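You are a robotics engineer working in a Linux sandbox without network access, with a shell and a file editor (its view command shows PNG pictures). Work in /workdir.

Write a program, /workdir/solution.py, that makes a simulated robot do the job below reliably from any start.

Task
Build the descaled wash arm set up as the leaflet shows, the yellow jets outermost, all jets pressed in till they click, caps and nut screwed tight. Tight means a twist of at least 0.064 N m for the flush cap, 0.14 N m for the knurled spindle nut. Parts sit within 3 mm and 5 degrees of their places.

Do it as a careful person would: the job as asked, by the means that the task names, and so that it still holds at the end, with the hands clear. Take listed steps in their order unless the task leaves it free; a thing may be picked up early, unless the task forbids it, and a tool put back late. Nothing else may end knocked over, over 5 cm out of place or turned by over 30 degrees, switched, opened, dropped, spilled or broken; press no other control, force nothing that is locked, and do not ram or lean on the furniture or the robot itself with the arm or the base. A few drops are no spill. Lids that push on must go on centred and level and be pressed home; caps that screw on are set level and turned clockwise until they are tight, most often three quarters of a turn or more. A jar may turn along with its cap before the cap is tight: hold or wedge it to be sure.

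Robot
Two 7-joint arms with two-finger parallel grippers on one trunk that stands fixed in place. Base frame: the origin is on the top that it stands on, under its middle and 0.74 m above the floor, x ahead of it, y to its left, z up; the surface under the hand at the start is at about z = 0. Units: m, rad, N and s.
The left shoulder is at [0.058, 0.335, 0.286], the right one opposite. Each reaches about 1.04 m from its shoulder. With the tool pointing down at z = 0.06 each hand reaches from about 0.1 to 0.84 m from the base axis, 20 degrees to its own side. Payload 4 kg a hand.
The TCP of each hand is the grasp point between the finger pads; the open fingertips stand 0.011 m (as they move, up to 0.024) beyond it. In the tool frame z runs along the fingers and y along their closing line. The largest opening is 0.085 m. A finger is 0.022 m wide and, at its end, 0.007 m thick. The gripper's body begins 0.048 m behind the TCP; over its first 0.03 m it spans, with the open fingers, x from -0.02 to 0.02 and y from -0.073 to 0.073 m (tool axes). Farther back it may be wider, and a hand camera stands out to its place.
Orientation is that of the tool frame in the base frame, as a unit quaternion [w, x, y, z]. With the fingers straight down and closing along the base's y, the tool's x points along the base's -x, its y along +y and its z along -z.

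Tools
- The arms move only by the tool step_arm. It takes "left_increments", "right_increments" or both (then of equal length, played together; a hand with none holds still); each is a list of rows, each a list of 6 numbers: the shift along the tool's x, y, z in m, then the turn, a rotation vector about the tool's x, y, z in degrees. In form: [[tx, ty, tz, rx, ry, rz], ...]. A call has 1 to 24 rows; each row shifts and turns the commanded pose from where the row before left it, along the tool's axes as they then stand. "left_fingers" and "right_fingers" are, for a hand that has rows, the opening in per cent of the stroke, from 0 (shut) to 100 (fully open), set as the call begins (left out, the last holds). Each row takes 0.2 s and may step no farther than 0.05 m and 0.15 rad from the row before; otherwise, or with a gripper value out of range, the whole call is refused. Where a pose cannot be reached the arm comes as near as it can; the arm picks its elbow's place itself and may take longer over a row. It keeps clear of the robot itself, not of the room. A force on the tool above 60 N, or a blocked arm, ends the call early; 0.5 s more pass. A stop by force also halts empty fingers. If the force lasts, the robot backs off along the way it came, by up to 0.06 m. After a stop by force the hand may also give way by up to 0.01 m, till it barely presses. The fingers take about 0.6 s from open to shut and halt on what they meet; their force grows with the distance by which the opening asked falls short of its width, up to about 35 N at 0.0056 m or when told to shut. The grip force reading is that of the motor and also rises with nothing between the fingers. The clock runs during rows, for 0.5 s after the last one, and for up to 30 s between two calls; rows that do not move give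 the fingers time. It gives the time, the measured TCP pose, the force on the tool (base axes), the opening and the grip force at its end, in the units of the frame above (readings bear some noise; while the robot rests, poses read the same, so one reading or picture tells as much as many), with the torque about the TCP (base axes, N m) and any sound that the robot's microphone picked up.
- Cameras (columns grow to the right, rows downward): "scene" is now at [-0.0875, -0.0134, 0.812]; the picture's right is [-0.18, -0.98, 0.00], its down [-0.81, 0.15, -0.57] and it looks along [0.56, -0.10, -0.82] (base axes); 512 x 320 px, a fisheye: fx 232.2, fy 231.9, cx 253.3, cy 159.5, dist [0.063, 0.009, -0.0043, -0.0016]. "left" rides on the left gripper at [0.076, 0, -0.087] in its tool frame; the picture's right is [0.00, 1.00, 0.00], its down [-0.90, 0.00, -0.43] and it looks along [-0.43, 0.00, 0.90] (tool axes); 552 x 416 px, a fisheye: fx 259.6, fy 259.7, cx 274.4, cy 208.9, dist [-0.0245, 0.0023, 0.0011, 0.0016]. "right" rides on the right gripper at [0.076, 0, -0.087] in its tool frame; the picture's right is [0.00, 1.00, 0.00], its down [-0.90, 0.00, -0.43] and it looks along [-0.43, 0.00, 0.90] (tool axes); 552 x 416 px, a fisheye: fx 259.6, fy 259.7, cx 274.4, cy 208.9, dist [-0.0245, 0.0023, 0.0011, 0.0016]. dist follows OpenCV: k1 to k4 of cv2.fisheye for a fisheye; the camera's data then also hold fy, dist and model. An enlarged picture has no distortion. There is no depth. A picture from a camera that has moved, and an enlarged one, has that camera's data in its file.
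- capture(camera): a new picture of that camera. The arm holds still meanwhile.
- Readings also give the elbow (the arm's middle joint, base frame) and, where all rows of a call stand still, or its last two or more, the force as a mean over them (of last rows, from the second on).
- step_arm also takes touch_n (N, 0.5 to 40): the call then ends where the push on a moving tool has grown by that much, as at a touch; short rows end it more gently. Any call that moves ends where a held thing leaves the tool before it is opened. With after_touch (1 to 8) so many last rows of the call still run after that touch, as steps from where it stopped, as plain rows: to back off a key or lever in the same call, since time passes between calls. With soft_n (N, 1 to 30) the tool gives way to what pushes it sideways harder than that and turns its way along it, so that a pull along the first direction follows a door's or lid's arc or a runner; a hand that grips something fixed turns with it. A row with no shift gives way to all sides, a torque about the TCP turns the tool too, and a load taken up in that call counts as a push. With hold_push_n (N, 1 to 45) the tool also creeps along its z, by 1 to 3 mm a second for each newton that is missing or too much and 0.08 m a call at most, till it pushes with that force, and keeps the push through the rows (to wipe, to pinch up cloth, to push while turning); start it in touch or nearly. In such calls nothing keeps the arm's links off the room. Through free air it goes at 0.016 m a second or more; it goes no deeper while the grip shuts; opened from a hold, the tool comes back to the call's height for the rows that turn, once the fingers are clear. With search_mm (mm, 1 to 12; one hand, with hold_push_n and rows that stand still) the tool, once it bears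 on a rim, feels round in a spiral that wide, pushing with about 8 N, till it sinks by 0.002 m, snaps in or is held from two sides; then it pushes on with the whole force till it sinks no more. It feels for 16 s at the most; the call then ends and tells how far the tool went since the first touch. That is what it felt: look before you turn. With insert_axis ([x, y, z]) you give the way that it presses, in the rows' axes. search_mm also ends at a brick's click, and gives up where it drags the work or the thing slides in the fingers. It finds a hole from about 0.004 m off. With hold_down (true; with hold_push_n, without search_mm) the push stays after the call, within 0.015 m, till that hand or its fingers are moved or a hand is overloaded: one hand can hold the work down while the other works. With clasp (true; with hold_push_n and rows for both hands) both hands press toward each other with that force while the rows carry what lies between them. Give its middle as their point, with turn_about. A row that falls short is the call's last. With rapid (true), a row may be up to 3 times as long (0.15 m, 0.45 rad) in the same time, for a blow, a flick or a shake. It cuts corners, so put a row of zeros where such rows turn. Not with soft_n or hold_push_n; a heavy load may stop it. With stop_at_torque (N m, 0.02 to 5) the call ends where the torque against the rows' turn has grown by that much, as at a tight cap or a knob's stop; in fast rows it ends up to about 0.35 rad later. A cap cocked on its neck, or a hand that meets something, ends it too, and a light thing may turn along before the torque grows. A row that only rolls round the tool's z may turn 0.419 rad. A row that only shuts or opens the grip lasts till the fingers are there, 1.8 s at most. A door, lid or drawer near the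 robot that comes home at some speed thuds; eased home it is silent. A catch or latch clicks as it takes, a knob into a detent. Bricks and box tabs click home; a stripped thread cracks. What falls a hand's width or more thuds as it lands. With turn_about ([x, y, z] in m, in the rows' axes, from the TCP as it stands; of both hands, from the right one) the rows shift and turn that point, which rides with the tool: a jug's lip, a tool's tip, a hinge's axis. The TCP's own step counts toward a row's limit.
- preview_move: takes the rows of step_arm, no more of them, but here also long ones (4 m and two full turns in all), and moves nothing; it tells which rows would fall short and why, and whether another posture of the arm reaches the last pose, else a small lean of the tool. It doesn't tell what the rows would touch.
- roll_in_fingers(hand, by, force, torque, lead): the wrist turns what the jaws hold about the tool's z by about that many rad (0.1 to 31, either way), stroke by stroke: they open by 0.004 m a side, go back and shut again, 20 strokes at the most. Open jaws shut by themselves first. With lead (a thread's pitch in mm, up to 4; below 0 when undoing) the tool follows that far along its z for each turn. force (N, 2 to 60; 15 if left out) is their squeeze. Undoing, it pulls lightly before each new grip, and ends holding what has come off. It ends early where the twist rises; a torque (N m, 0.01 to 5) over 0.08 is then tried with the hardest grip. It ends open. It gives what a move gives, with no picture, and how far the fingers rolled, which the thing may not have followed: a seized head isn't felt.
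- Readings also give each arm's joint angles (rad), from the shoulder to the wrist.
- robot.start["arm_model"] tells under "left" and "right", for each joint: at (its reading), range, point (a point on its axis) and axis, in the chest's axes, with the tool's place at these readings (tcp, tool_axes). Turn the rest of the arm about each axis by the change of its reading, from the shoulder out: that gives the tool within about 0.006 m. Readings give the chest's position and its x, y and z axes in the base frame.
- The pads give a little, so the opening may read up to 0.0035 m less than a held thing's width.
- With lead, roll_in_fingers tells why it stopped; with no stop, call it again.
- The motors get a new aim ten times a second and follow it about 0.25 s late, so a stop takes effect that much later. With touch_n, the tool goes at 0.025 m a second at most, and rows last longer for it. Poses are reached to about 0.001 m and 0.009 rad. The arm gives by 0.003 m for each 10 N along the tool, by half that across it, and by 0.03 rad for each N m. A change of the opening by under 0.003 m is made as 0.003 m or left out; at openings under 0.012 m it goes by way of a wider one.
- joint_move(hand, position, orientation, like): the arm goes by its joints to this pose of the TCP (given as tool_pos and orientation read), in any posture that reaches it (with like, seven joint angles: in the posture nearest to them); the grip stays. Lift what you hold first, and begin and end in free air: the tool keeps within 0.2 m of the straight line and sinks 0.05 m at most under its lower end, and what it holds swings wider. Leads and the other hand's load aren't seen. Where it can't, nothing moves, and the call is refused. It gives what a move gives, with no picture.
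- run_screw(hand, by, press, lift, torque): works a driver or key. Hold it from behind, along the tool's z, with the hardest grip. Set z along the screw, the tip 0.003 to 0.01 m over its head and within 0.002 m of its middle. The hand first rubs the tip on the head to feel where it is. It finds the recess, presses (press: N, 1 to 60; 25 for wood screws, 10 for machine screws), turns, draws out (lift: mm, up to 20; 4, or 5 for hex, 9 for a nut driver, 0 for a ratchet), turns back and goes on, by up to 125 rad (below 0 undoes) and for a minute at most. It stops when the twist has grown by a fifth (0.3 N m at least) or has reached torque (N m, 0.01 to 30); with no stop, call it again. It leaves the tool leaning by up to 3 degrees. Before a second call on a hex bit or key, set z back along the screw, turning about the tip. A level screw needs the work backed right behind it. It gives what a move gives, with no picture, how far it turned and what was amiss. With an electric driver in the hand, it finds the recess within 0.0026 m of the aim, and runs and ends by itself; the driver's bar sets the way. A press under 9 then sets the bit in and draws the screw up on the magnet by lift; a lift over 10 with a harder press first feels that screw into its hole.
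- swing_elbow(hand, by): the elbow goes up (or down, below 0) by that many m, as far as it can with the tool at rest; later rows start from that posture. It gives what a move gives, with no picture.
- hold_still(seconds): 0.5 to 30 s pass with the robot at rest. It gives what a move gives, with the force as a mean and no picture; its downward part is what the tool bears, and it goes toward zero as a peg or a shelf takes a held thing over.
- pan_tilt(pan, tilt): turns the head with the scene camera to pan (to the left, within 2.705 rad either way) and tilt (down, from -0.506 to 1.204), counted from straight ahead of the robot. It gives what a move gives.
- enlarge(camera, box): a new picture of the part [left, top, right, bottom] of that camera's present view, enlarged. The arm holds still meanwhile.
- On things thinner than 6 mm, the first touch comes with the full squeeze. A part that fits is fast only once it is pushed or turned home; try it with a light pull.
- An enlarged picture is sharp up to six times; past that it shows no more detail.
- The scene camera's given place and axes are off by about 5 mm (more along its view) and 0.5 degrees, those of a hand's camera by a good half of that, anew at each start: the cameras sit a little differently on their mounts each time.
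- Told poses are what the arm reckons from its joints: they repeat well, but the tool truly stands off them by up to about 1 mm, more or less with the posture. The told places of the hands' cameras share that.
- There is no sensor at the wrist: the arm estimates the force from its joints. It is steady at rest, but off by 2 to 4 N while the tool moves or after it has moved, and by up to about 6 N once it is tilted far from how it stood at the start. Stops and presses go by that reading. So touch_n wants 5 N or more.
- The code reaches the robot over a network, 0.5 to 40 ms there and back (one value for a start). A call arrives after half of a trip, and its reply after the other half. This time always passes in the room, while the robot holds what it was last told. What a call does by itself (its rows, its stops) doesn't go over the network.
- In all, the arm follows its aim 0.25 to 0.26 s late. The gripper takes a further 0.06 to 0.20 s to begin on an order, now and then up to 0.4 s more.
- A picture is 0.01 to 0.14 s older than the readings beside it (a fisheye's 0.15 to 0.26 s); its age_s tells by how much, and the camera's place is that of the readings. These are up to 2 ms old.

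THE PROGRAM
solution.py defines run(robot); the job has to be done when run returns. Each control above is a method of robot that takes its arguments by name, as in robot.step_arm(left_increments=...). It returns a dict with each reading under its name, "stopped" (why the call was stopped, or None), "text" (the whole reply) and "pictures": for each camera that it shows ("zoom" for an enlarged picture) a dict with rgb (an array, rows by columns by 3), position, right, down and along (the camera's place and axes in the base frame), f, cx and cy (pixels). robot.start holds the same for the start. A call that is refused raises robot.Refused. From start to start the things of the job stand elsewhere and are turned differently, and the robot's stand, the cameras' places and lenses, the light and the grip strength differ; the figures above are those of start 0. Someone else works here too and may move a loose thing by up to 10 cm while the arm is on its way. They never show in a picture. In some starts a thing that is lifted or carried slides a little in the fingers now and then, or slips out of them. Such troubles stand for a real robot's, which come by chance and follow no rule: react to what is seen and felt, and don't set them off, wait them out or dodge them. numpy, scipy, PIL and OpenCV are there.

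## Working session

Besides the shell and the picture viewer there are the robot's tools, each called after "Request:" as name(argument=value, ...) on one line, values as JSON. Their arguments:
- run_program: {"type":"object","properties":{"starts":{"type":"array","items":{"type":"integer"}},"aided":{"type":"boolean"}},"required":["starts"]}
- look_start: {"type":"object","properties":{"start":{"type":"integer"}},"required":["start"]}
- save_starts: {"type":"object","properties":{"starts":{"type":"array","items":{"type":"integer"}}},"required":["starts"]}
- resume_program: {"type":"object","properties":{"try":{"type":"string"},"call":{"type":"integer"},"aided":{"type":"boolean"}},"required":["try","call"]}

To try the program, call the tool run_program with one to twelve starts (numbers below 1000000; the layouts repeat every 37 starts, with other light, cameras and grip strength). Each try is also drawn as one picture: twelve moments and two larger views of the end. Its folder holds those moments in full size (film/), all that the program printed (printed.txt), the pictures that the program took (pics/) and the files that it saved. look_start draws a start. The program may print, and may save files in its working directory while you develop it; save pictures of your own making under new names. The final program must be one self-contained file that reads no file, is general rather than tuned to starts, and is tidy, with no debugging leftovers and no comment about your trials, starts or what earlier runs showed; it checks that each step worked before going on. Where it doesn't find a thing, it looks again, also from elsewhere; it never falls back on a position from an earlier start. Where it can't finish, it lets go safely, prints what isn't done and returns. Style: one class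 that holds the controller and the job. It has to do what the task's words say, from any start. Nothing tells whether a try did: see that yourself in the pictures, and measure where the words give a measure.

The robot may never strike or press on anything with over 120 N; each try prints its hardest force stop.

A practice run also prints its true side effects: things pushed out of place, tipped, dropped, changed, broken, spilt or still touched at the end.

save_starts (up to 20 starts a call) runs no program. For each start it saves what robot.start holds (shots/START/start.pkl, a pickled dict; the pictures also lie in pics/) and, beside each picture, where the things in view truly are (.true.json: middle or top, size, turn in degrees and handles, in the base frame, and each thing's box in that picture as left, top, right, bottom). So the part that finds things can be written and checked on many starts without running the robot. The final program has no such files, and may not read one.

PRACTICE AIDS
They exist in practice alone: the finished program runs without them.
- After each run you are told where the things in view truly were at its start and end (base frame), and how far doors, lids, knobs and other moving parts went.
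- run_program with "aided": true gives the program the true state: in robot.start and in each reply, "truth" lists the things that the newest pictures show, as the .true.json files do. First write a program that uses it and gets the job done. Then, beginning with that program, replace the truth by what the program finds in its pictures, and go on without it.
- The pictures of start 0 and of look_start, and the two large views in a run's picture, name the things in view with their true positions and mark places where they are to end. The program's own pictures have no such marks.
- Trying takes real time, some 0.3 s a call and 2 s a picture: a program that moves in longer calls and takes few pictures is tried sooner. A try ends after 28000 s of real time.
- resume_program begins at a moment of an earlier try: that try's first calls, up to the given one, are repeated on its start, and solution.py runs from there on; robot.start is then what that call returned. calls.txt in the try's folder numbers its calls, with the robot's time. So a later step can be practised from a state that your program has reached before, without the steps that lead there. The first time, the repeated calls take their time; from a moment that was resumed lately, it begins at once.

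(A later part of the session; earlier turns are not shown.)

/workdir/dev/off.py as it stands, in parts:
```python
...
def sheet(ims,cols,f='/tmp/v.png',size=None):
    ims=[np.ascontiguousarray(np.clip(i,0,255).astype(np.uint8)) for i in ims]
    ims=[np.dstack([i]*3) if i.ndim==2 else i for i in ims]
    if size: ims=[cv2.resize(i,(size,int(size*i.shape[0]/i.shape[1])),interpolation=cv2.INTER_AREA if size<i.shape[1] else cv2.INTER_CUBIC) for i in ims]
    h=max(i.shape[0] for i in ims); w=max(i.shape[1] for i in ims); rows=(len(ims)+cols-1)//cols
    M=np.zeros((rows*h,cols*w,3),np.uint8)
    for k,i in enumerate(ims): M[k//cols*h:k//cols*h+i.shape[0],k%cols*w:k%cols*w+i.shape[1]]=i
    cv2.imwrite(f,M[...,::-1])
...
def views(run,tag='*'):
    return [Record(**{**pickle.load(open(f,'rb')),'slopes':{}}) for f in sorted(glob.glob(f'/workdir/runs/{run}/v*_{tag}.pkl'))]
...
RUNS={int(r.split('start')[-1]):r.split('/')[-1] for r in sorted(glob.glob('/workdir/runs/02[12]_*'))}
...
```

```bash
cd /workdir; cat src/40_pic.py src/41_look.py src/42_fit.py
```

```text
    # ---- Pictures

    def picture(self, camera, shot):
        """A camera's picture with its lens, its told pose and a mask of where the robot does not hide the view."""
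        left, _, right = np.linalg.svd(np.column_stack([shot['right'], shot['down'], shot['along']]))
        view = Record(camera=camera, rgb=np.ascontiguousarray(shot['rgb']), told=frame(
            np.multiply(shot['position'], 1000), left @ right), focus=np.array([shot['f'], shot.get('fy', shot['f'])]),
            middle=np.array([shot['cx'], shot['cy']]), lens=shot['dist'] if shot.get('model') == 'fisheye' else None)
        spheres = [(*place, 22) for place in np.linspace(*MAST, 30)] + [(0, 0, 20, 52), (30, 0, 95, 45)]
        for hand in HANDS:
            for start, end, radius in self.capsules(hand)[:3 if hand == camera else None]:
                spheres += [(*place, radius) for place in np.linspace(start, end, 8)]
            spheres += [(*self.arms[hand].base[:2], height, 52) for height in (15, 60, 110)]
        if camera in HANDS:
            own = np.vstack(hand_spheres(self.opening(camera)))
            own = own[(own[:, 0] < 30) & (own[:, 2] > -100)]
            spheres += list(np.column_stack([carry(self.tool(camera), own[:, :3]), own[:, 3]]))
        view.free, view.slopes = np.ones(view.rgb.shape[:2], np.uint8), {}
        self.paint_spheres(view, view.free, np.array(spheres), 0)
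        return view

    def eye(self, view):
        return view.told @ self.mounts[view.camera]

    def project(self, view, points, eye=None):
        """Pixels of points; those behind the camera fall far outside of the picture."""
        local = carry(np.linalg.inv(self.eye(view) if eye is None else eye), points)
        if view.lens is None:
            return view.middle + view.focus * local[..., :2] / np.maximum(local[..., 2:], 1.0)
        spread = np.maximum(np.linalg.norm(local[..., :2], axis=-1, keepdims=True), 1e-9)
        angle = np.minimum(np.arctan2(spread, local[..., 2:]), 1.6)
        bent = angle * np.polyval(np.append(view.lens[::-1], 1), angle ** 2)
        return view.middle + view.focus * local[..., :2] * bent / spread

    def paint_spheres(self, view, mask, spheres, value):
        eye = self.eye(view)
        rays = spheres[:, :3] - eye[:3, 3]
        across = unit(np.cross(rays, eye[:3, 0] + 0.01))
        upright = unit(np.cross(rays, across))
        turn = np.linspace(0, 2 * np.pi, 12, endpoint=False)[:, None, None]
        rims = spheres[:, :3] + 1.08 * spheres[:, 3:] * (across * np.cos(turn) + upright * np.sin(turn))
        ahead = rays @ eye[:3, 2] > np.maximum(0.2 * np.linalg.norm(rays, axis=1), spheres[:, 3])
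        for rim in np.swapaxes(self.project(view, rims[:, ahead]), 0, 1):
            cv2.fillConvexPoly(mask, np.clip(rim, -3000, 3000).round().astype(np.int32), value)

    @staticmethod
    def sample(image, pixels):
        pixels = np.clip(pixels, -9, 9999).astype(np.float32)
        return cv2.remap(image, pixels[..., 0], pixels[..., 1], cv2.INTER_LINEAR)

    def from_above(self, view, grid):
        """The picture's colours at a grid of points, and where these are in view."""
        pixels = self.project(view, grid)
        seen = self.sample(view.free.astype(np.float32), pixels) > 0.99
        return self.sample(view.rgb.astype(np.float32), pixels), seen

    @staticmethod
    def match_outline(evidence, grid, pitch, paint, reach, yaws):
        """Best pose on the grid for a template; paint gives its weights at x and y of its own frame."""
        steps = np.arange(-(reach // pitch), reach // pitch + 1) * pitch
        rows, columns = np.meshgrid(steps, steps, indexing='ij')
        basis = frame(axes=np.column_stack([unit(grid[1, 0] - grid[0, 0]), unit(grid[0, 1] - grid[0, 0]), UP]))
        best = (-np.inf, None)
        for yaw in yaws:
            cos, sin = math.cos(math.radians(yaw)), math.sin(math.radians(yaw))
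            weights = paint(cos * rows + sin * columns, cos * columns - sin * rows).astype(np.float32)
            scores = cv2.filter2D(evidence.astype(np.float32), -1, weights, borderType=cv2.BORDER_CONSTANT)
            spot = np.unravel_index(np.argmax(scores), scores.shape)
            score = scores[spot] / weights[weights > 0].sum()
            if score > best[0]:
                best = (score, frame(grid[spot] * (1, 1, 0)) @ basis @ turned(UP, yaw))
        return best

    def find_plate(self, views):
        """The plate's rough pose: a dark strip with a bright collar in its middle."""
        pitch = 4.0
        grid = table_grid(np.eye(4), (50, 750), (-600, 800), pitch, 10)
        evidence, weight = 0.0, 0.0
        for view in views:
            colours, seen = self.from_above(view, grid)
            if seen.mean() > 0.05:
                table = np.percentile(colours[seen], 70, axis=0)
                dark = np.clip((0.62 - (colours / table).max(axis=2)) / 0.1, -1, 1)
                evidence, weight = evidence + dark * seen, weight + seen

        def paint(x, y):
            outside = np.maximum(np.abs(x) - 35, np.abs(y) - 200)
            return np.select([np.hypot(x, y) < 22, outside < 0, outside < 20], [-1.0, 1.0, -0.6 - (np.abs(y) > 200)])
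        evidence = evidence / np.maximum(weight, 1) + 0.6 * (weight > 0)
        return self.match_outline(evidence, grid, pitch, paint, 230, np.arange(-75, 76, 1.5))

    def zoom(self, camera, target, size):
        """An enlarged picture of a place, about size mm across."""
        whole = self.lenses[camera]
        eye = whole.told if camera == 'scene' else self.tool(camera) @ CAMERA
        height, width = whole.rgb.shape[:2]
        span = 2 * whole.focus[0] * math.atan2(size / 2, np.linalg.norm(target - eye[:3, 3]))
        span = int(np.clip(span, 60, height))
        left, top = np.clip(self.project(whole, target, eye) - span / 2, 0, (width - span, height - span)).astype(int)
        reply = self.call('enlarge', camera=camera, box=[int(v) for v in (left, top, left + span, top + span)])
        return self.picture(camera, reply['pictures']['zoom'])

    def hidden(self, eyes, target, solids, margin=4.0):
        """Whether something stands between the target and each of the camera places."""
        rays = eyes - target
        shares = np.linspace(0, 1, 40)[1:, None] ** 1.5
        points = target + unit(rays)[:, None] * 12 + shares * rays[:, None] * 0.85
        return sphere_gaps(points, 0, solids, 10.0).min(axis=1) < margin

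    def look(self, target, distance, size, hands=HANDS, lean=15, earlier=(), but=(), off=20):
        """Takes a hand camera to a view of a place that leans from the vertical by about so many degrees and differs
        from the earlier views, and gives the picture. off: the place's angle from the tool's z in that view."""
        solids, options = self.solids(), []
        ray = turned(EY, -off)[:3, 2]
        axes = np.array([turned(UP, yaw) @ turned(EX, side) @ turned(EY, 180 + slant) for yaw in range(0, 360, 20)
                         for slant in (-20, -5, 10, 25, 40) for side in (-20, 0, 20)] * 2)[:, :3, :3]
        ranges = distance * np.repeat([1, 1.25], len(axes) // 2)
        eyes = target - ranges[:, None] * (axes @ ray)
        costs = ((angle_between(eyes - target, UP) - lean) / 15) ** 2 + 4 * (ranges / distance - 1)
        costs += 6 * self.hidden(eyes, target, self.solids(*but))
        for view in earlier:
            costs += 4 * np.maximum(1 - angle_between(eyes - target, view.told[:3, 3] - target) / 35, 0)
            costs += 1.5 * np.maximum(1 - angle_between(axes[:, :, 1], view.told[:3, 0]) / 90, 0)
        for hand in hands:
            poses = frame(eyes - axes @ CAMERA[:3, 3], axes)
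            fingers, body = hand_spheres(FULL_OPENING)
            spheres = np.vstack([fingers[::4], body])
            clear = np.flatnonzero(sphere_gaps(carry(poses, spheres[:, :3]), spheres[:, 3], solids, 30.0).min(axis=1) > 20)
            index, postures, totals = self.postures_for(hand, poses[clear], costs[clear], solids, most=300)
            totals += 0.4 * self.joint_distance(postures, self.joints(hand)) + (self.parked == hand)
            options += [(total, hand, posture) for total, posture in zip(totals, postures)]
        for _, hand, posture in sorted(options, key=lambda option: option[0])[:40:13]:
            try:
                self.travel(hand, posture)
            except Trouble:
                continue
            self.set_fingers(hand, FULL_OPENING)
            return self.zoom(hand, target, size)
        return None


    # ---- Fitting figures to the edges in pictures

    @staticmethod
    def slopes(colours, blur):
        """Colour gradients along the columns and the rows."""
        smooth = cv2.GaussianBlur(colours.astype(np.float32), (0, 0), blur)
        return [cv2.Sobel(smooth, -1, *order, scale=1 / 8) for order in ((1, 0), (0, 1))]

    def seek_edges(self, view, eye, points, directions, span):
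        """For points of a figure's edges: the edge's normal in the picture, how many mm off along it a real edge
        lies, how distinct that is (-1 where the point is out of view), and the size of a pixel there."""
        pixels = self.project(view, points, eye)
        normals = unit(self.project(view, points + 0.1 * directions, eye) - pixels)[:, ::-1] * (1, -1)
        scale = np.maximum((points - eye[:3, 3]) @ eye[:3, 2], 1) / view.focus[0]
        coarse = 2 ** int(np.clip(math.log2(span / np.median(scale) / 3), 0, 2))
        if coarse not in view.slopes:
            view.slopes[coarse] = [slope * coarse ** 0.7 for slope in self.slopes(view.rgb, 1.1 * coarse)]
        reach = np.clip(span / np.median(scale) / coarse, 1.5, 30)
        steps = np.arange(-math.ceil(reach) - 1, math.ceil(reach) + 2)
        places = pixels[:, None] + normals[:, None] * steps[:, None] * coarse
        right, down = (self.sample(slope, places) for slope in view.slopes[coarse])
        cos, sin = normals.T[:, :, None, None]
        strength = np.linalg.norm(right * cos + down * sin, axis=2)
        clean = np.maximum(strength - 1.5 * np.linalg.norm(right * sin - down * cos, axis=2), 0)[:, 1:-1]
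        before, here, after = strength[:, :-2], strength[:, 1:-1], strength[:, 2:]
        peaks = (here > before) & (here >= after)
        offsets = steps[1:-1] + peaks * 0.5 * (after - before) / np.maximum(2 * here - before - after, 1e-6)
        distinct = peaks * clean ** 2 / (clean ** 2 + TUNE.floor ** 2)
        best = np.arange(len(points)), np.argmax(
            distinct * (1 + clean) ** TUNE.pick * np.exp(-(offsets / reach) ** 2), axis=1)
        seen = (self.sample(view.free, places[:, [0, -1]]) > 0).all(axis=1)
        return normals, offsets[best] * coarse * scale, np.where(seen, distinct[best], -1), scale

    def fit(self, kind, pose, views, freedom, span=2.0, axes=np.eye(3), mount=0.0):
        """Moves a figure until its edges lie on those in the pictures. Gives its pose, the share of its edges that
        are found, and the camera's mount. freedom: how far the pose may be off along and about the axes, in mm and
        degrees; span: how far off edges are sought at first; mount: how far the camera may sit off its place."""
        thing, pivot = FIGURES[kind], frame(carry(pose, 10 * UP), axes)
        play = np.concatenate([freedom, mount * np.array([0.5, 0.5, 1, 0.08, 0.08, 0.08]), [0.5, 0.5] * len(views)])
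        values, start, moved = np.zeros(len(play)), np.linalg.inv(pivot) @ pose, np.eye(4)
        for span in np.geomspace(span, 0.5, 3 + round(4 * math.log(span / 0.5))):
            normal, pull, shares = np.eye(len(play)), -values / np.maximum(play, 1e-9), []
            for k, view in enumerate(views):
                own = slice(12 + 2 * k, 14 + 2 * k)
                eye = self.eye(view) @ moved @ frame((*values[own], 0))
                points, directions = visible_edges(thing, carry(np.linalg.inv(pose), eye[:3, 3]))
                points = carry(pose, points)
                normals, offsets, distinct, scale = self.seek_edges(view, eye, points, directions @ pose[:3, :3].T, span)
                local = carry(np.linalg.inv(eye), points)
                push = np.column_stack([normals, -np.sum(normals * local[:, :2], axis=1) / local[:, 2]])
                shift, rows = push @ eye[:3, :3].T @ axes, np.zeros((len(points), len(play)))
                rows[:, :12] = np.hstack([shift, np.radians(np.cross(carry(np.linalg.inv(pivot), points), shift)),
                                          -push, -np.radians(np.cross(local, push))])
                rows[:, own] = -normals
                rows *= play
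                distinct = np.maximum(distinct, 0) / max(np.sum(distinct >= 0), 40)
                weights = TUNE.weight * distinct / (1 + (offsets / (TUNE.width * np.maximum(span, scale))) ** 2) ** 2
                normal, pull = normal + rows.T @ (rows * weights[:, None]), pull + rows.T @ (weights * offsets)
                shares.append(distinct @ np.exp(-(offsets / np.maximum(0.5, 0.8 * scale)) ** 2))
            values += play * np.linalg.solve(normal, pull)
            pose = pivot @ frame(values[:3]) @ turned(values[3:6], 1) @ start
            moved = frame(values[6:9]) @ turned(values[9:12], 1)
        return Record(kind=kind, pose=pose, support=np.mean(shares), mount=self.mounts[views[0].camera] @ moved,
                      shifts=values[12:])

    # ---- Recognising round parts

    @staticmethod
    def likeness(kind, colours):
        """How well colours suit a kind of thing, from 0 to 1."""
        red, green, blue = np.moveaxis(colours, -1, 0) / (colours.max(axis=-1) + 12)
        hues = {'red': (red - np.maximum(green, blue) - 0.3) / 0.15, 'blue': (blue - red - 0.3) / 0.15,
                'yellow': np.minimum(np.minimum(red, green) - blue - 0.28, red - green + 0.1) / 0.12,
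                'green': (green - np.maximum(red, blue) - 0.14) / 0.12}
        if kind in HUES:
            return np.clip(hues[HUES[kind]], 0, 1)
        shade = {'cap': (125 - colours.max(axis=-1)) / 60, 'washer': (colours.min(axis=-1) - 60) / 40,
                 'nut': (colours.max(axis=-1) - 40) / 40}[kind]
        if kind == 'nut':
            hues['blue'] = np.minimum(hues['blue'], 0.5)
        return np.clip(np.minimum(shade, 1 - np.max(list(hues.values()), axis=0)), 0, 1)

    def edge_field(self, colours, seen, floor):
        """Direction of the edges as a complex number of twice their normal's angle, as large as they are distinct."""
        right, down = self.slopes(colours, 0.8)
        slope = down + 1j * right
        parts = np.dstack([(slope ** 2).sum(axis=2).real, (slope ** 2).sum(axis=2).imag, (abs(slope) ** 2).sum(axis=2)])
        real, imaginary, size = cv2.GaussianBlur(parts, (0, 0), 0.6).transpose(2, 0, 1)
        size += 0.25 * cv2.dilate(size, np.ones((5, 5), np.uint8))
        return (real + 1j * imaginary) / (size + floor ** 2) * cv2.erode(seen.astype(np.uint8), np.ones((5, 5), np.uint8))

    def guesses(self, kind, views, centre, reach, pitch):
        """The poses near a place in which a round part best explains the pictures, with their scores."""
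        shape, half, margin = SHAPES[kind], round((reach + 8) / pitch), round(26 / pitch)
        poses = TILTS[TILTS[:, 2, 2] > (-0.01 if shape.symmetric else -2)] @ frame(-shape.height / 2 * UP)
        sight = unit(self.eye(views[0])[:3, 3] - centre)
        steps = np.arange(-reach, reach + 0.1, pitch)
        shifts = np.array(list(itertools.product(steps, steps, np.arange(-12, 19, 1.5 * pitch))))
        shifts = shifts[:, :2] @ along(centre, sight)[:3, :2].T + shifts[:, 2:] * sight
        feet = np.array([self.foot_level(kind, pose) for pose in poses])[:, None] + centre[2] + shifts[:, 2]
        scores = -0.03 * np.maximum(-1 - feet, 0) - 0.006 * np.maximum(feet - 10, 0)
        for view in views:
            eye = self.eye(view)[:3, 3]
            plane, extent = along(centre, eye - centre), ((-half - margin - 0.25) * pitch, (half + margin + 0.3) * pitch)
            colours, seen = self.from_above(view, table_grid(plane, extent, extent, pitch / 2, 0))
            colours = cv2.resize(colours, None, fx=0.5, fy=0.5, interpolation=cv2.INTER_AREA)
            field, seen = self.edge_field(colours, seen[::2, ::2], TUNE.coarse), seen[::2, ::2]
            real, imaginary, hue = (np.lib.stride_tricks.sliding_window_view(layer.astype(np.float32), (2 * half + 1,) * 2)
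                                    for layer in (field.real, field.imag, np.where(seen, self.likeness(kind, colours), 0.5)))
            maps, flat = [], plane[:3, :2] / pitch
            for pose in poses:
                points, directions = visible_edges(FIGURES[kind], carry(np.linalg.inv(pose), eye - centre))
                cells = tuple((carry(pose, points[::2]) @ flat).round().astype(int).T + margin)
                runs = directions[::2] @ pose[:3, :3].T @ flat @ (pitch, 1j * pitch)
                wanted = -runs ** 2 / (abs(runs) + 1e-6) / (abs(runs).sum() + 10)
                core = tuple((carry(pose, shape.core) @ flat).round().astype(int).T + margin)
                maps.append(np.tensordot(wanted.real.astype(np.float32), real[cells], 1) + 0.6 * hue[core].mean(axis=0)
                            + np.tensordot(wanted.imag.astype(np.float32), imaginary[cells], 1) - 0.6)
            rows, columns = np.clip((shifts @ flat).round().astype(int) + half, 0, 2 * half).T
            scores += np.array(maps)[:, rows, columns] / len(views)
        best, found = scores.max(axis=1), []
        while len(found) < 4 and best.max() > -1:
            k = np.argmax(best)
            found.append((best[k], frame(centre + shifts[np.argmax(scores[k])]) @ poses[k]))
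            best[angle_between(poses[:, :3, 2], poses[k, :3, 2]) < 22] = -1
        return found
```

```bash
cd /workdir; cat src/43_find.py src/50_plan.py
```

```text
    # ---- Finding things in wide views

    def find_leaflet(self, views):
        """The leaflet as a solid, from its boldest print."""
        dark = np.vstack([np.linspace(*stroke, 8) for stroke in LEAFLET_PRINT])
        light = np.array([(up, y) for up in (22, 74) for y in np.linspace(-50, -192, 8)] + [(50, -204), (50, -32)] * 2
                         + [(up + 15 * side, y) for up, y in dark[32:] for side in (-1, 1)]
                         + [(up - 19, y + 4) for up, y in dark[16:24]])
        points = np.column_stack([np.vstack([dark, light]), np.zeros(len(dark) + len(light))])
        weights = np.append(np.full(len(dark), 1 / len(dark)), np.full(len(light), -1 / len(light)))
        shades = []
        for view in views:
            grey = cv2.GaussianBlur(view.rgb.mean(axis=2, dtype=np.float32), (0, 0), 2)
            paper = cv2.dilate(grey, np.ones((51, 51), np.uint8))
            shades.append(np.clip(2 * (0.75 - grey / (paper + 1)) / 0.3, -0.5, 1) * view.free)
        best = self.plate @ frame((280, -30, 0))
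        for steps in ((np.arange(-90, 91, 10), np.arange(-200, 201, 10), np.arange(-18, 19, 3)),
                      (np.arange(-8, 9, 2), np.arange(-12, 13, 3), np.arange(-3, 3.1, 0.75))):
            x, y, yaw = np.array(list(itertools.product(*steps))).T
            poses = best @ frame(np.column_stack([x, y, 0 * x])) @ turned(UP, yaw)
            places = carry(poses @ turned(EY, LEAFLET_LEAN - 90), points)
            best = poses[np.argmax(sum(self.sample(shade, self.project(view, places)) @ weights
                                       for view, shade in zip(views, shades)))]
        reach = (-LEAFLET_REACH - 4, LEAFLET_REACH + 4)
        return [block(best @ turned(EY, LEAFLET_LEAN), (-4, 40), reach, (0, LEAFLET_HEIGHT + 5)),
                block(best, (40, 195), reach, (0, 70))]

    def mosaic(self, views, grid, evidence):
        """Evidence drawn from the colours on a level grid, mainly from the view that is most nearly overhead."""
        total, weight = 0.0, 1e-9
        for view in views:
            colours, seen = self.from_above(view, grid)
            share = seen * np.exp(-(angle_between(view.told[:3, 3] - grid, UP) / 20) ** 2)
            total, weight = total + share * evidence(colours), weight + share
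        return total / weight

    def find_boards(self, views):
        """The blue boards and the arm rest, as solids."""
        solids = []
        for board in BOARDS:
            grid = table_grid(self.plate, (-160, 340), board.zone, 2.0, 8)
            blue = self.mosaic(views, grid, lambda colours: self.likeness('board', colours))

            def paint(x, y, size=board.size):
                outside = np.maximum(np.abs(x) - size[0], np.abs(y) - size[1])
                return np.select([outside < -12, outside < 0, outside < 10], [0.2, 1.0, -1.0])
            score, pose = self.match_outline(blue, grid, 2.0, paint, 140, np.arange(-30, 30.1, 1))
            if score > 0.3:
                solids += [block(pose, x, y, (0, top)) for x, y, top in board.blocks]
                solids += [post(pose, x, y, radius, (0, top)) for x, y, radius, top in board.posts]
        return solids

    def find_bar(self, kind, views):
        """A wash arm, by its row of dark ports or brass nozzles; None if the pictures don't show it."""
        bar, pitch = BARS[kind], 2.0
        disc, small = (cv2.getStructuringElement(cv2.MORPH_ELLIPSE, (size, size)) for size in (11, 5))

        def studs(colours):
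            if kind == 'thin arm':
                brass = self.likeness('bush', colours).astype(np.float32)
                return cv2.dilate(cv2.morphologyEx(brass, cv2.MORPH_TOPHAT, disc[::2, ::2].repeat(2, 0)), small)
            around = cv2.morphologyEx(colours, cv2.MORPH_CLOSE, disc)
            holes = np.clip((0.65 - colours.max(axis=2) / (around.min(axis=2) + 1)) / 0.2, 0, 1)
            return cv2.dilate((holes * self.likeness('washer', around)).astype(np.float32), small)

        def paint(x, y):
            off = np.hypot(x[..., None], np.abs(y)[..., None] - bar.studs).min(axis=2)
            return np.select([off < 5, (off > 15) & (off < 19)], [1.0, -0.2])
        grid = table_grid(self.plate, (-260, 380), (-400, 400), pitch, bar.stud_top + 9)
        score, pose = self.match_outline(self.mosaic(views, grid, studs), grid, pitch, paint, 200,
                                         np.arange(-90, 90, 1.0))
        middle = carry(pose, 20 * UP)
        views = sorted(views, key=lambda view: angle_between(middle - view.told[:3, 3], view.told[:3, 2]))[:3]
        found = max((self.fit(kind, raised(pose, height), views, (5, 5, 6, 2, 4, 1.5), span, pose[:3, :3])
                     for height in (2, 8, 14) for span in (3, 7)), key=lambda fit: fit.support)
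        found.score = score
        return found

    def spots(self, view):
        """Places in a picture where round parts may lie, as (kinds, place)."""
        pitch, found = 1.5, []
        eye = self.eye(view)
        middle = carry(np.linalg.inv(self.plate), eye[:3, 3] - eye[:3, 2] * eye[2, 3] / min(eye[2, 2], -0.3))
        grid = table_grid(self.plate, *(middle[:2, None] + (-340, 340)), pitch, 13)
        colours, seen = self.from_above(view, grid)
        seen &= (angle_between(eye[:3, 3] - grid, UP) < 50) & (carry(np.linalg.inv(self.plate), grid)[..., 0] > TABLE_EDGE)
        field, rings = self.edge_field(colours, seen, TUNE.coarse), []
        for turn in np.exp(2j * np.pi * np.arange(20) / 20):
            rim = (field / turn ** 2).real
            rings.append(np.max([np.roll(rim, (-round(step.real), -round(step.imag)), (0, 1))
                                 for step in turn * np.arange(12.5, 18, pitch) / pitch], axis=0))
        rings = np.sort(np.clip(rings, 0, 0.5), axis=0)[2:14].mean(axis=0) / 0.5
        disc = cv2.getStructuringElement(cv2.MORPH_ELLIPSE, (11, 11)).astype(np.float32)
        for kinds in (('red jet',), ('yellow jet', 'bush'), ('spacer',), ('cap', 'washer', 'nut')):
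            if kinds[0] in HUES:
                scores = cv2.GaussianBlur(seen * self.likeness(kinds[0], colours), (0, 0), 6 / pitch)
            else:
                tinted = np.max([self.likeness(kind, colours) for kind in HUES], axis=0)
                scores = rings * (cv2.filter2D(tinted, -1, disc / disc.sum()) < 0.6)
            for _ in range(12):
                cell = np.unravel_index(np.argmax(scores), scores.shape)
                if scores[cell] < 0.4:
                    break
                found.append(Record(kinds=kinds, place=grid[cell], score=scores[cell]))
                scores[np.linalg.norm(grid - grid[cell], axis=2) < 18] = 0
        return found

    def shows(self, view, place, solids):
        """Whether a picture has a free view of a place."""
        around = place + np.array([(x, y, 0) for x in (-12, 0, 12) for y in (-12, 0, 12)])
        sight = np.linspace(place, view.told[:3, 3], 120)[:80]
        return (self.sample(view.free, self.project(view, around)[None]).all()
                and sphere_gaps(sight, 0, solids, 5.0).min() > 0)

    def recognise(self, kinds, views, place, reach, pitch):
        """The round part that best explains the pictures near a place."""
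        fits = [Record(support=0.0)]
        for kind in kinds:
            guesses = self.guesses(kind, views, place, reach, pitch)
            for score, pose in guesses:
                if score > max(guesses[0][0] - 0.1, 0.05):
                    fits.append(self.fit(kind, pose, views, (2, 2, 2, 10, 10, 10)))
                    fits[-1].support *= self.suits(fits[-1], views)
        return max(fits, key=lambda fit: fit.support)

    def suits(self, part, views):
        """How well the colours in the pictures suit a round part at its pose, from 0 to 1."""
        core = carry(part.pose, SHAPES[part.kind].core)[None]
        shares = [self.likeness(part.kind, colours[seen]) for colours, seen in (
            self.from_above(view, core) for view in views)]
        return min(np.concatenate(shares + [[0]]).mean() / 0.6, 1.0)

    def find_parts(self, views, solids):
        """The round parts that the pictures show, apart from the solids."""
        tall = [solid for solid in solids if solid.high[2] > 20]
        spots = [spot for view in views for spot in self.spots(view) if self.shows(view, spot.place, tall)]
        parts, tried = [], []
        for spot in sorted(spots, key=lambda spot: -spot.score):
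            if any(np.linalg.norm((spot.place - place)[:2]) < near for place, near in tried):
                continue
            useful = sorted((view for view in views if self.shows(view, spot.place, tall)),
                            key=lambda view: np.linalg.norm(view.told[:3, 3] - spot.place))[:3]
            part = self.recognise(spot.kinds, useful, spot.place, 10, 1.1)
            tried.append((spot.place, 7))
            part.spot, part.n = spot, len(useful)
            if part.support > 0.2:
                parts.append(part)
            if part.support > 0.5:
                tried.append((self.middle(part), 16))
        return parts

    @staticmethod
    def middle(part):
        return carry(part.pose, FIGURES[part.kind].height / 2 * UP)
    # ---- Choosing grips. A hold is the tool's pose in the part's frame.

    @staticmethod
    def side_hold(shape, slant, spin, floor, seated):
        """Hold across a round part from its +x side, the tool slanted from the part's axis by that many degrees, as
        deep as the floor allows. spin: the part's pose; seated: the pads must stay clear of the part's seat."""
        tip = fingertip(2 * shape.radius)
        axes = (turned(EY, slant) @ turned(EY, 180))[:3, :3]
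        offsets = np.array([(x, 0, tip - depth) for x in np.arange(-9, 9.1, 1.5) for depth in np.arange(-2, 14, 0.5)])
        holds = frame(np.mean(shape.band) * UP - offsets @ axes.T, axes)
        heights = np.linspace(*shape.band, 12)
        line = carry(np.linalg.inv(holds), np.outer(heights, UP))
        inside = np.minimum(11 - np.abs(line[..., 0]), tip - line[..., 2])
        scores = np.clip(inside / 3, 0, 1).mean(axis=1) + 0.01 * np.minimum(inside, 8).mean(axis=1)
        corners = carry(holds, [(x, y * (shape.radius + 7), tip) for x in (-11, 11) for y in (-1, 1)])
        scores[carry(spin, corners)[..., 2].min(axis=1) < floor] = -1
        if seated:
            scores[corners[..., 2].min(axis=1) < shape.lowest] = -1
            seat = carry(np.linalg.inv(holds), (0, 0, shape.band[0] - 1))[:, 0]
            if shape.radius < 10:
                scores[np.minimum(11 - np.abs(seat[:, 0]), tip - seat[:, 2]) > -1] = -1
        best = np.argmax(scores)
        return holds[best], scores[best]

    @staticmethod
    def foot_level(kind, pose):
        """Height of a round part's lowest point."""
        radii, heights = np.transpose(SHAPES[kind].profile)
        return pose[2, 3] + np.min(heights * pose[2, 2] - radii * math.sqrt(max(1 - pose[2, 2] ** 2, 0)))

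    @staticmethod
    def spins(kind, pose):
        """The frames that stand for one and the same pose of a part."""
        if kind in BARS:
            return pose @ turned(UP, [0, 180])
        return along(pose[:3, 3], pose[:3, 2]) @ turned(UP, np.arange(0, 360, 15) if abs(pose[2, 2]) > 0.7 else [0])

    def grips(self, kind, pose, slants, seated):
        """Ways to take a part: records of the part's frame, the hold, the width held and a cost. Those with the same
        style can be set down alike."""
        grips, flips = [], turned(UP, [0, 180])
        if kind in BARS:
            bar = BARS[kind]
            for spin, slant, flip in itertools.product(self.spins(kind, pose), slants, range(2)):
                axes = (turned(EX, -slant) @ turned(UP, 90) @ turned(EY, 180))[:3, :3]
                corner = (0, bar.radius + 9, 2.0)
                hold = frame(corner - axes @ (0, 0, fingertip(2 * bar.side)) + 11 * math.sin(math.radians(slant)) * UP,
                             axes)
                grips.append(Record(spin=spin, hold=hold @ flips[flip], width=2 * bar.side, cost=slant / 100,
                                    style=(slant, flip)))
            return grips
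        shape, floor, upright = SHAPES[kind], self.foot_level(kind, pose), abs(pose[2, 2]) > 0.995
        for slant, shy in itertools.product(slants, (1.3, 4.5)):
            found = None
            for spin in self.spins(kind, pose):
                if found is None or not upright:
                    found = self.side_hold(shape, slant, spin, floor + shy, seated)
                hold, score = found
                lean = angle_between((spin @ hold)[:3, 2], -UP)
                if score > 0.3 and lean < 65:
                    cost = 3 * (1.1 - score) + (lean / 60) ** 2 + 3 * abs(spin[2, 1]) + 0.1 * shy
                    grips += [Record(spin=spin, hold=hold @ flips[flip], width=2 * shape.radius, cost=cost,
                                     style=(slant, flip)) for flip in range(2)]
        return grips

    def end_grips(self, kind, pose):
        """Ways to take a lying part by its two ends."""
        shape, spin, grips = SHAPES[kind], along(pose[:3, 3], pose[:3, 2]), []
        for lean, flip in itertools.product((-30, -15, 0, 15, 30), (0, 180)):
            axes = (turned(UP, lean) @ turned(EY, -90) @ turned(UP, 90 + flip))[:3, :3]
            hold = frame(shape.height / 2 * UP - axes[:, 2] * (fingertip(shape.height) - 5 + abs(lean) / 10), axes)
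            grips.append(Record(spin=spin, hold=hold, width=shape.height, cost=2.0, style=('ends', lean, flip)))
        return grips

    def reaches(self, hands, poses, widths, costs, solids, top, plays=((16, 0), (10, 0.4), (5, 1.5))):
        """Ways to bring the open hand straight down on tool poses from the height top, as records."""
        poses, widths, costs = np.array(poses), np.array(widths), np.array(costs, float)
        openings, extra = np.zeros(len(poses)), np.full(len(poses), np.inf)
        rises = np.maximum(top - poses[:, 2, 3], 30)
        for width in np.unique(widths):
            chosen = np.flatnonzero(widths == width)
            fingers, body = self.hand_gaps(poses[chosen], width, solids)
            chosen = chosen[(fingers > 0.3) & (body > 0)]
            for play, penalty in plays:
                left, least = chosen[np.isinf(extra[chosen])], FAR
                for share in (0, 0.06, 0.15, 0.3, 0.5, 0.75, 1):
                    fingers, body = self.hand_gaps(raised(poses[left], share * rises[left]), width + play, solids)
                    clear = (fingers > 0.8) & (body > 0)
                    left, least = left[clear], np.minimum(least, body)[clear]
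                openings[left], extra[left] = width + play, penalty + 1.5 * np.maximum(1 - least / 15, 0) ** 2
        usable, ways = np.flatnonzero(np.isfinite(extra)), []
        for hand in hands if len(usable) else ():
            found = self.postures_for(hand, poses[usable], (costs + extra)[usable], solids, rises[usable], most=400)
            ways += [Record(hand=hand, number=k, pose=poses[k], opening=openings[k], rise=rises[k], posture=posture,
                            cost=cost) for k, posture, cost in zip(usable[found[0]], *found[1:])]
        return sorted(ways, key=lambda way: way.cost)

    def pick_ways(self, part, grips, solids, hands=HANDS):
        if not grips:
            return []
        poses = [grip.spin @ grip.hold for grip in grips]
        ways = self.reaches(hands, poses, [grip.width for grip in grips], [grip.cost for grip in grips], solids,
                            poses[0][2, 3] + 70)
        for way in ways:
            way.grip = grips[way.number]
        return ways

    def put_ways(self, hands, kind, goals, grips, solids, top):
        """Ways to set a part down at one of the goal poses, for each of the holds."""
        options = [(spin, grip) for goal in goals for spin in self.spins(kind, goal) for grip in grips]
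        options = [(spin, grip) for spin, grip in options if (spin @ grip.hold)[2, 2] < -0.4]
        if not options:
            return []
        poses = np.array([spin @ grip.hold for spin, grip in options])
        ways = self.reaches(hands, poses, [grip.width for _, grip in options],
                            (angle_between(poses[:, :3, 2], -UP) / 60) ** 2, solids,
                            top + poses[:, 2, 3] - goals[0][2, 3])
        for way in ways:
            way.spin, way.grip = options[way.number]
        return ways

    def best_pair(self, kind, picks, goals, solids, top):
        """The pick that goes best with a way to set the part down, with that way."""
        best = (np.inf, None, None)
        for hand in HANDS:
            mine = [pick for pick in picks if pick.hand == hand]
            styles = {pick.grip.style: pick.grip for pick in reversed(mine)}
            puts = self.put_ways([hand], kind, goals, list(styles.values()), solids, top)
            for style in styles:
                first, second = ([way for way in ways if way.grip.style == style] for ways in (mine, puts))
                if second:
                    starts, ends = (np.array([way.posture for way in ways]) for ways in (first, second))
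                    costs = np.add.outer([way.cost for way in first], [way.cost for way in second])
                    costs += 0.1 * self.joint_distance(starts, self.joints(hand))[:, None]
                    costs += (1.0 if kind in BARS else 0.3) * self.joint_distance(starts[:, None], ends)
                    a, b = np.unravel_index(np.argmin(costs), costs.shape)
                    best = min(best, (costs[a, b], first[a], second[b]), key=lambda pair: pair[0])
        return best

    def press_ways(self, spot, opening, slants, solids, top, hands=HANDS):
        """Ways to bring the fingertips down on a spot."""
        poses, costs = [], []
        for slant, yaw, flip in itertools.product(slants, range(0, 360, 15), (0, 180)):
            if slant or not flip:
                axes = turned(UP, yaw) @ turned(EY, slant + 180)
                poses.append(frame(spot) @ axes @ frame((11 if slant else 0, 0, -fingertip(opening))) @ turned(UP, flip))
                costs.append(slant / 20)
        return self.reaches(hands, poses, [opening] * len(poses), costs, solids, top, plays=[(0, 0)])
```

```bash
cd /workdir; cat dev/mech.py dev/d1.py dev/off.py dev/build.py dev/cal.py; cat /tmp/c.py
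```

```text
import pickle, time
np.set_printoptions(precision=2, suppress=True, linewidth=200)
NAMES={'wide wash arm':'wide arm','thin rinse arm':'thin arm','thrust washer':'washer','hub bush':'bush','hub spacer':'spacer','wash jet':'red jet','drive jet':'yellow jet','flush cap':'cap','knurled spindle nut':'nut'}
def from_truth(t):
    kind=NAMES[t['name']]; c=np.array(t['centre'])*1000
    if kind in BARS:
        return kind, frame(c-UP*(15 if kind=='wide arm' else 12))@turned(UP,t['yaw']+90)
    y,ti=np.radians(t['yaw']),np.radians(t['tilt'])
    ax=np.array([np.cos(y)*np.sin(ti),np.sin(y)*np.sin(ti),np.cos(ti)])
    if 'jet' in kind and t['tilt']==90: c[2]=t['foot_top_z'][0]*1000+9.5 if t['foot_top_z'][0]>=0 else 9.5
    return kind, along(c-ax*SHAPES[kind].height/2,ax)
class Mech(WashArmJob):
    n=0
    def log(s,*a): print('[%.0f]'%s.state['clock'],*a)
    def tell(s,hand,tag):
        r=s.state
        txt=r['text']
        extra=[l for l in txt.split('\n') if not any(l.startswith(k) for k in('left_','right_','clock','chest','head','left joints','right joints','stopped'))]
        s.log(tag,s.tool(hand)[:3,3],'F',s.force(hand),'M',r[hand+'_moment'],'gap %.1f'%s.opening(hand),'grip',r[hand+'_gripper_force'],(r['stopped'] or '')[:90],extra)
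    def snap(s,hand,box=(176,150,376,350)):
        r=s.robot.enlarge(camera=hand,box=list(box))
        return r
    def truth(s,r=None):
        r=r or s.robot.capture(camera='scene')
        return [t for t in r['truth'] if t['name'] in NAMES]
    def refresh(s,part,r):
        best=None
        for t in s.truth(r):
            k,p=from_truth(t)
            if k==part.kind:
                d=np.linalg.norm(p[:3,3]-part.pose[:3,3])
                if best is None or d<best[0]: best=(d,p,t)
        return best
    def take(s,part,way):
        h=way.hand
        s.travel(h,way.posture); s.set_fingers(h,way.opening)
        s.settle(h,raised(way.pose,12)); s.tell(h,'above')
        s.glide(h,way.pose,2.5,touch_n=10); s.tell(h,'down')
        s.set_fingers(h,0); s.tell(h,'shut')
        s.held=Record(hand=h,part=part,grip=np.linalg.inv(way.grip.spin)@s.tool(h))
        s.glide(h,raised(way.pose,way.rise),10); s.call('hold_still',seconds=0.5); s.tell(h,'lifted')
        r=s.snap(h); part.pose=s.tool(h)@np.linalg.inv(s.held.grip); b=s.refresh(part,r)
        if b: s.log('held truth',b[2],'expected',part.pose[:3,3],part.pose[:3,2],'true',b[1][:3,3])
    def plan(s,part,goal,slants,top):
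        sol=s.solids(part)
        picks=s.pick_ways(part,s.grips(part.kind,part.pose,slants,True),sol)
        c,a,b=s.best_pair(part.kind,picks,[goal],sol,top)
        s.log('PLAN',part.kind,len(picks),c,a and (a.hand,a.grip.style,a.posture,b.posture))
        return a,b
    def lower(s,part,b,slow=12,over=1.5):
        h=b.hand; goal=b.spin@s.held.grip
        s.travel(h,b.posture); s.settle(h,raised(goal,b.rise)); s.tell(h,'hover')
        st=s.glide(h,raised(goal,slow),5,touch_n=10); s.tell(h,'lowered')
        if not st: s.glide(h,raised(goal,-over),1.5,touch_n=7); s.tell(h,'seated')
        s.log('rest',(s.tool(h)-goal)[:3,3])
        return goal
    def release(s,part,b,goal):
        h=b.hand
        s.set_fingers(h,b.opening); s.tell(h,'open'); s.held=None; part.pose=b.spin
        s.glide(h,raised(goal,20),10); r=s.snap(h); t=s.refresh(part,r); s.log('placed truth',t and t[2],'want',b.spin[:3,3])
        s.glide(h,raised(goal,b.rise)); s.tell(h,'up')
    def simple(s,part,goal,slants,top):
        a,b=s.plan(part,goal,slants,top)
        s.take(part,a); g=s.lower(part,b); s.release(part,b,g)
    def setup(s):
        s.set_plate(frame((259.6,-19.8,0)))
        s.fixtures=[block(s.plate@turned(EY,0),(265,420),(-240,240),(0,320))]
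        for t in s.truth(s.robot.start):
            k,p=from_truth(t); s.parts.append(Record(kind=k,pose=p))
    def get(s,kind,near):
        return min([p for p in s.parts if p.kind==kind],key=lambda p:np.linalg.norm(p.pose[:2,3]-near))
def resumed(robot,start=0):
    st=pickle.load(open(f'/workdir/shots/{start}/start.pkl','rb'))
    now=robot.start
    s=Mech(Record(start=st)); s.robot=robot; s.state=now
    return s
def all_truth(s,start=0):
    import json
    seen={}
    for c in ['scene','right','left']:
        for t in json.load(open(f'/workdir/shots/{start}/pics/000_{c}.true.json'))['things']:
            if t['name'] in NAMES: seen[(t['name'],tuple(t['centre']))]=t
    s.set_plate(frame((259.6,-19.8,0)))
    s.fixtures=[block(s.plate,(265,420),(-240,240),(0,320))]
    s.parts=[Record(kind=k,pose=p) for k,p in map(from_truth,seen.values())]
def push_test(s,h,steps,fmax,d=1.5):
    for k in range(steps):
        s.glide(h,raised(s.tool(h),-d),d); s.tell(h,'push')
        if s.force(h)[2]>fmax: break
def press_test(s,part,spot,opening,slants,top,hand,depth,fmax=50):
    ws=s.press_ways(spot,opening,slants,s.solids(part),top,[hand])
    w=min(ws,key=lambda w:w.cost+0.3*s.joint_distance(w.posture,s.joints(hand)))
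    s.log('press plan',len(ws),w.cost,w.pose[:3,2],w.pose[:3,3])
    s.travel(hand,w.posture); s.set_fingers(hand,opening); s.settle(hand,raised(w.pose,w.rise))
    s.glide(hand,raised(w.pose,depth+3),8,touch_n=12); s.tell(hand,'near')
    push_test(s,hand,26,fmax,2.0); s.snap(hand)
    s.glide(hand,raised(w.pose,w.rise+15)); s.tell(hand,'up')
def dump(s,view,tag,**kw):
    s.n+=1
    d=dict(view.__dict__); d['state']={k:v for k,v in s.state.items() if k not in('pictures','text','arm_model','truth')}; d.update(kw)
    pickle.dump(d,open(f'v{s.n:03d}_{tag}.pkl','wb'))
TUNE=Record(floor=1.5,pick=0.3,coarse=1.5,width=0.7,weight=200)
def gather(s,r=None):
    for t in (r or s.last).get('truth',[]):
        if t['name'] in NAMES: s.known[(t['name'],tuple(np.round(t['centre'],2)))]=t
class Data(Mech):
    def call(s,name,**a):
        r=Mech.call(s,name,**a)
        if r.get('pictures'): s.last=r
        return r
def run(robot):
    s=Data(robot); s.known={}; gather(s,robot.start)
    sc,P=s.find_plate(s.lenses.values()); s.set_plate(P)
    s.fixtures=[block(P@frame((250,-80,0))@turned(EY,29),(0,200),(-260,260),(0,330))]
    s.parts=[Record(kind=k,pose=p) for k,p in map(from_truth,s.known.values())]
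    for h in HANDS:
        vs=[]
        for y,z,d,size in ((0,40,330,450),(150,20,200,200),(0,40,330,450),(0,70,220,230),(-150,20,200,200)):
            v=s.look(carry(P,(0,y,z)),d,size,[h],25,vs)
            if not v: s.log('no calib',h,y)
            if v: vs.append(v); gather(s); dump(s,v,'calib',plate=P,truth=s.last['truth'])
    for x,y in ((-70,-360),(210,-360),(210,-120),(-90,-120),(-90,120),(210,120),(210,360),(-70,360)):
        v=s.look(carry(P,(x,y,10)),380,480,lean=8,off=10)
        if v: gather(s); dump(s,v,'sweep',truth=s.last['truth'])
        else: s.log('no sweep',x,y)
    s.parts=[Record(kind=k,pose=p) for k,p in map(from_truth,s.known.values())]
    s.log(len(s.parts),'parts')
    for n,p in sorted(enumerate(s.parts),key=lambda e:e[1].pose[1,3]):
        vs=[]; bar=p.kind in BARS
        for k in range(2):
            v=s.look(carry(p.pose,(0,0,12))+s.random.normal(0,2,3),330 if bar else 240,450 if bar else 110,[vs[0].camera] if vs else HANDS,25,vs,[p])
            if not v: s.log('no view',p.kind)
            if v: vs.append(v); dump(s,v,'part',truth=s.last['truth'],kind=p.kind,pose=p.pose,number=n)
    pickle.dump(list(s.known.values()),open('known.pkl','wb'))
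import sys,pickle,time,glob,json; sys.path.insert(0,'/workdir/dev')
import numpy as np, build, cv2
np.set_printoptions(precision=2,suppress=True,linewidth=200)
S=build.load(['mech.py']); globals().update({k:v for k,v in S.__dict__.items() if not k.startswith('__')})
def job(s):
    return Mech(Record(start=pickle.load(open(f'/workdir/shots/{s}/start.pkl','rb'))))
def sheet(ims,cols,f='/tmp/v.png',size=None):
    ims=[np.ascontiguousarray(np.clip(i,0,255).astype(np.uint8)) for i in ims]
    ims=[np.dstack([i]*3) if i.ndim==2 else i for i in ims]
    if size: ims=[cv2.resize(i,(size,int(size*i.shape[0]/i.shape[1])),interpolation=cv2.INTER_AREA if size<i.shape[1] else cv2.INTER_CUBIC) for i in ims]
    h=max(i.shape[0] for i in ims); w=max(i.shape[1] for i in ims); rows=(len(ims)+cols-1)//cols
    M=np.zeros((rows*h,cols*w,3),np.uint8)
    for k,i in enumerate(ims): M[k//cols*h:k//cols*h+i.shape[0],k%cols*w:k%cols*w+i.shape[1]]=i
    cv2.imwrite(f,M[...,::-1])
def label(im,t,p=(4,14)):
    im=np.ascontiguousarray(np.clip(im,0,255).astype(np.uint8)); cv2.putText(im,str(t),p,0,0.45,(0,0,0),3); cv2.putText(im,str(t),p,0,0.45,(255,255,0),1); return im
def yaw_of(T): return np.degrees(np.arctan2(T[1,0],T[0,0]))
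def views(run,tag='*'):
    return [Record(**{**pickle.load(open(f,'rb')),'slopes':{}}) for f in sorted(glob.glob(f'/workdir/runs/{run}/v*_{tag}.pkl'))]
def overlay(s,v,kind,pose,z=1,crop=None,col=(255,0,255),im=None):
    if im is None: im=cv2.resize(v.rgb,None,fx=z,fy=z,interpolation=cv2.INTER_CUBIC)
    p,_=visible_edges(FIGURES[kind],carry(np.linalg.inv(pose),s.eye(v)[:3,3]))
    px=(s.project(v,carry(pose,p))+.5)*z-.5
    for x,y in px.round().astype(int):
        if 0<=x<im.shape[1] and 0<=y<im.shape[0]: im[max(y-1,0):y+1,max(x-1,0):x+1]=col
    return im
RUNS={int(r.split('start')[-1]):r.split('/')[-1] for r in sorted(glob.glob('/workdir/runs/02[12]_*'))}

def circle_regress(s,items,circles):
    """items: (view,pose); circles: (x,y,r,z) -> fitted dr,dz,dx,dy and found share"""
    for name,group in circles.items():
        A,b,w=[],[],[];tot=0;fd=0
        for x,y,r,z in group:
            out=turned(UP,np.linspace(0,360,40,endpoint=False))[:,:3,0]; pts=np.array([x,y,z])+r*out
            for v,pose,kind in items:
                eye=s.eye(v) if not hasattr(v,'eye') else v.eye
                ok=visible(FIGURES[kind],pts+0.05*(out+UP*(1 if z>0 else -1)),carry(np.linalg.inv(pose),eye[:3,3]))
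                if not ok.any(): continue
                P=carry(pose,pts[ok]); n,o,d,sc=s.seek_edges(v,eye,P,np.cross(UP,out[ok])@pose[:3,:3].T,1.5)
                loc=carry(np.linalg.inv(eye),P); push=np.column_stack([n,-np.sum(n*loc[:,:2],1)/loc[:,2]])@eye[:3,:3].T@pose[:3,:3]
                A.append(np.column_stack([(push*out[ok]).sum(1),push[:,2],push[:,0]*np.sign(x),push[:,1]*np.sign(y)])); b.append(o); w.append(np.maximum(d,0)); tot+=(d>=0).sum()
        if not A: continue
        A,b,w=map(np.concatenate,(A,b,w)); x=np.zeros(4)
        for sg in (1,.7,.5,.35,.3,.3,.3,.3):
            ww=w/(1+((b-A@x)/sg)**2)**2; x=np.linalg.solve(A.T@(A*ww[:,None])+0.1*np.eye(4),A.T@(ww*b))
        print('  ',name,'r %.2f z %.2f dx %.2f dy %.2f'%(group[0][2]+x[0],group[0][3]+x[1],x[2],x[3]),'found %.2f'%((w*(np.abs(b-A@x)<0.4)).sum()/max(tot,1)),tot)
def cjob(st):
    s=job(st); cal=pickle.load(open('/workdir/dev/cal.pkl','rb'))
    for h in HANDS: s.mounts[h]=cal[st,h][1]
    P=cal[st,'right'][0].copy(); P[2,3]=0; s.set_plate(P)
    return s
def centre_of(kind,pose): return carry(pose,(0,0,SHAPES[kind].height/2))
import sys,glob
def build(extra=(),final=False):
    txt=''.join(open(f).read() for f in sorted(glob.glob('/workdir/src/[0-9]*.py')))
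    for e in extra: txt+='\n\n'+open('/workdir/dev/'+e).read()
    return txt
def load(extra=()):
    import types
    txt=build(extra); open('/tmp/built.py','w').write(txt)
    m=types.ModuleType('sol'); exec(compile(txt,'/tmp/built.py','exec'),m.__dict__); return m
if __name__=='__main__':
    open('/workdir/solution.py','w').write(build(sys.argv[1:]))
from off import *
cal={}
for st,r in RUNS.items():
    s=job(st); vs=views(r,'calib'); P0=vs[0].plate
    for h in HANDS:
        mine=[v for v in vs if v.camera==h]; t=time.time()
        fs=[s.fit('plate',P0@turned(UP,y),mine,(6,6,0.5,0,0,2),sp,mount=3) for y,sp in ((0,12),(-1,6),(1,6),(0,6))]
        f=max(fs,key=lambda f:f.support); P,M=f.pose,f.mount
        print(st,h,np.array([f.support for f in fs]),P[:3,3],'%.2f'%yaw_of(P),M[:3,3],Rotation.from_matrix(M[:3,:3]).as_rotvec(degrees=True),'sh %.2f'%f.shifts.std(),'%.1fs'%(time.time()-t))
        cal[st,h]=(P,M)
pickle.dump(cal,open('/workdir/dev/cal.pkl','wb'))
from off import *
ims=[]
for st,r in list(RUNS.items())[int(sys.argv[1])::2]:
    if st in (2,4): continue
    s=cjob(st); vs=views(r,'sweep'); truth=[Record(kind=k,pose=p) for k,p in map(from_truth,pickle.load(open(f'/workdir/runs/{r}/known.pkl','rb')))]
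    t=time.time(); L=s.find_leaflet(vs); t1=time.time(); B=s.find_boards(vs); t2=time.time(); s.fixtures=L+B
    inv=np.linalg.inv(s.plate)
    out=f'== {st} leaf {carry(inv,L[1].centre)[:2]} {yaw_of(inv[:3,:3]@L[1].axes):.1f} boards '+str([(carry(inv,b.centre)[:2].round(),round(yaw_of(inv[:3,:3]@b.axes))) for b in B if b.half[0]>55 and b.half[1]>55]).replace('array','')
    print(out)
    for k in BARS:
        f=s.find_bar(k,vs); tr=[p for p in truth if p.kind==k][0]; s.parts.append(f)
        print('  ',k,'%.2f %.2f'%(f.score,f.support),f.pose[:3,3]-tr.pose[:3,3],'yaw %.1f tilt %.1f'%((yaw_of(f.pose)-yaw_of(tr.pose)+90)%180-90,angle_between(f.pose[:3,2],UP)))
    t3=time.time(); ps=s.find_parts(vs,s.solids()); good=[];bad=[]
    for p in ps:
        m=[q for q in truth if q.kind in SHAPES and np.linalg.norm(s.middle(q)-s.middle(p))<8 and q.kind==p.kind]
        if m:
            m[0].hit=1; good.append(p.support); e=np.linalg.norm(s.middle(m[0])-s.middle(p)); te=angle_between(p.pose[:3,2],UP)-angle_between(m[0].pose[:3,2],UP)
            if e>3 or abs(te)>8 or p.support<.5: print('   off',p.kind,'%.2f e %.1f tilt %.0f n %d'%(p.support,e,te,p.n))
        else: bad.append((p.kind,round(float(p.support),2),p.n,carry(inv,s.middle(p)).round()))
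    print('   true',np.sort(good)[:4],'false',str(sorted(bad,key=lambda b:-b[1])[:3]).replace('array',''),'missed',[(q.kind,carry(inv,s.middle(q)).round()) for q in truth if q.kind in SHAPES and not hasattr(q,'hit')],'t %.1f %.1f %.1f %.1f'%(t1-t,t2-t1,t3-t2,time.time()-t3),flush=True)
```

View /workdir/start0/pics/000_scene.png

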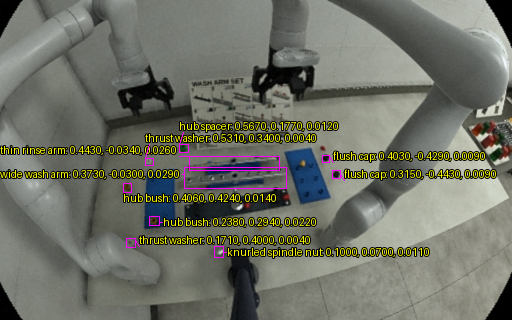

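```bash
cd /workdir; cat > /tmp/a.py <<'E'
from off import *
vs=views(RUNS[9],'sweep')
sheet([v.rgb for v in vs],4,size=440)
E
./pp /tmp/a.py
```

```text
(no output)
```

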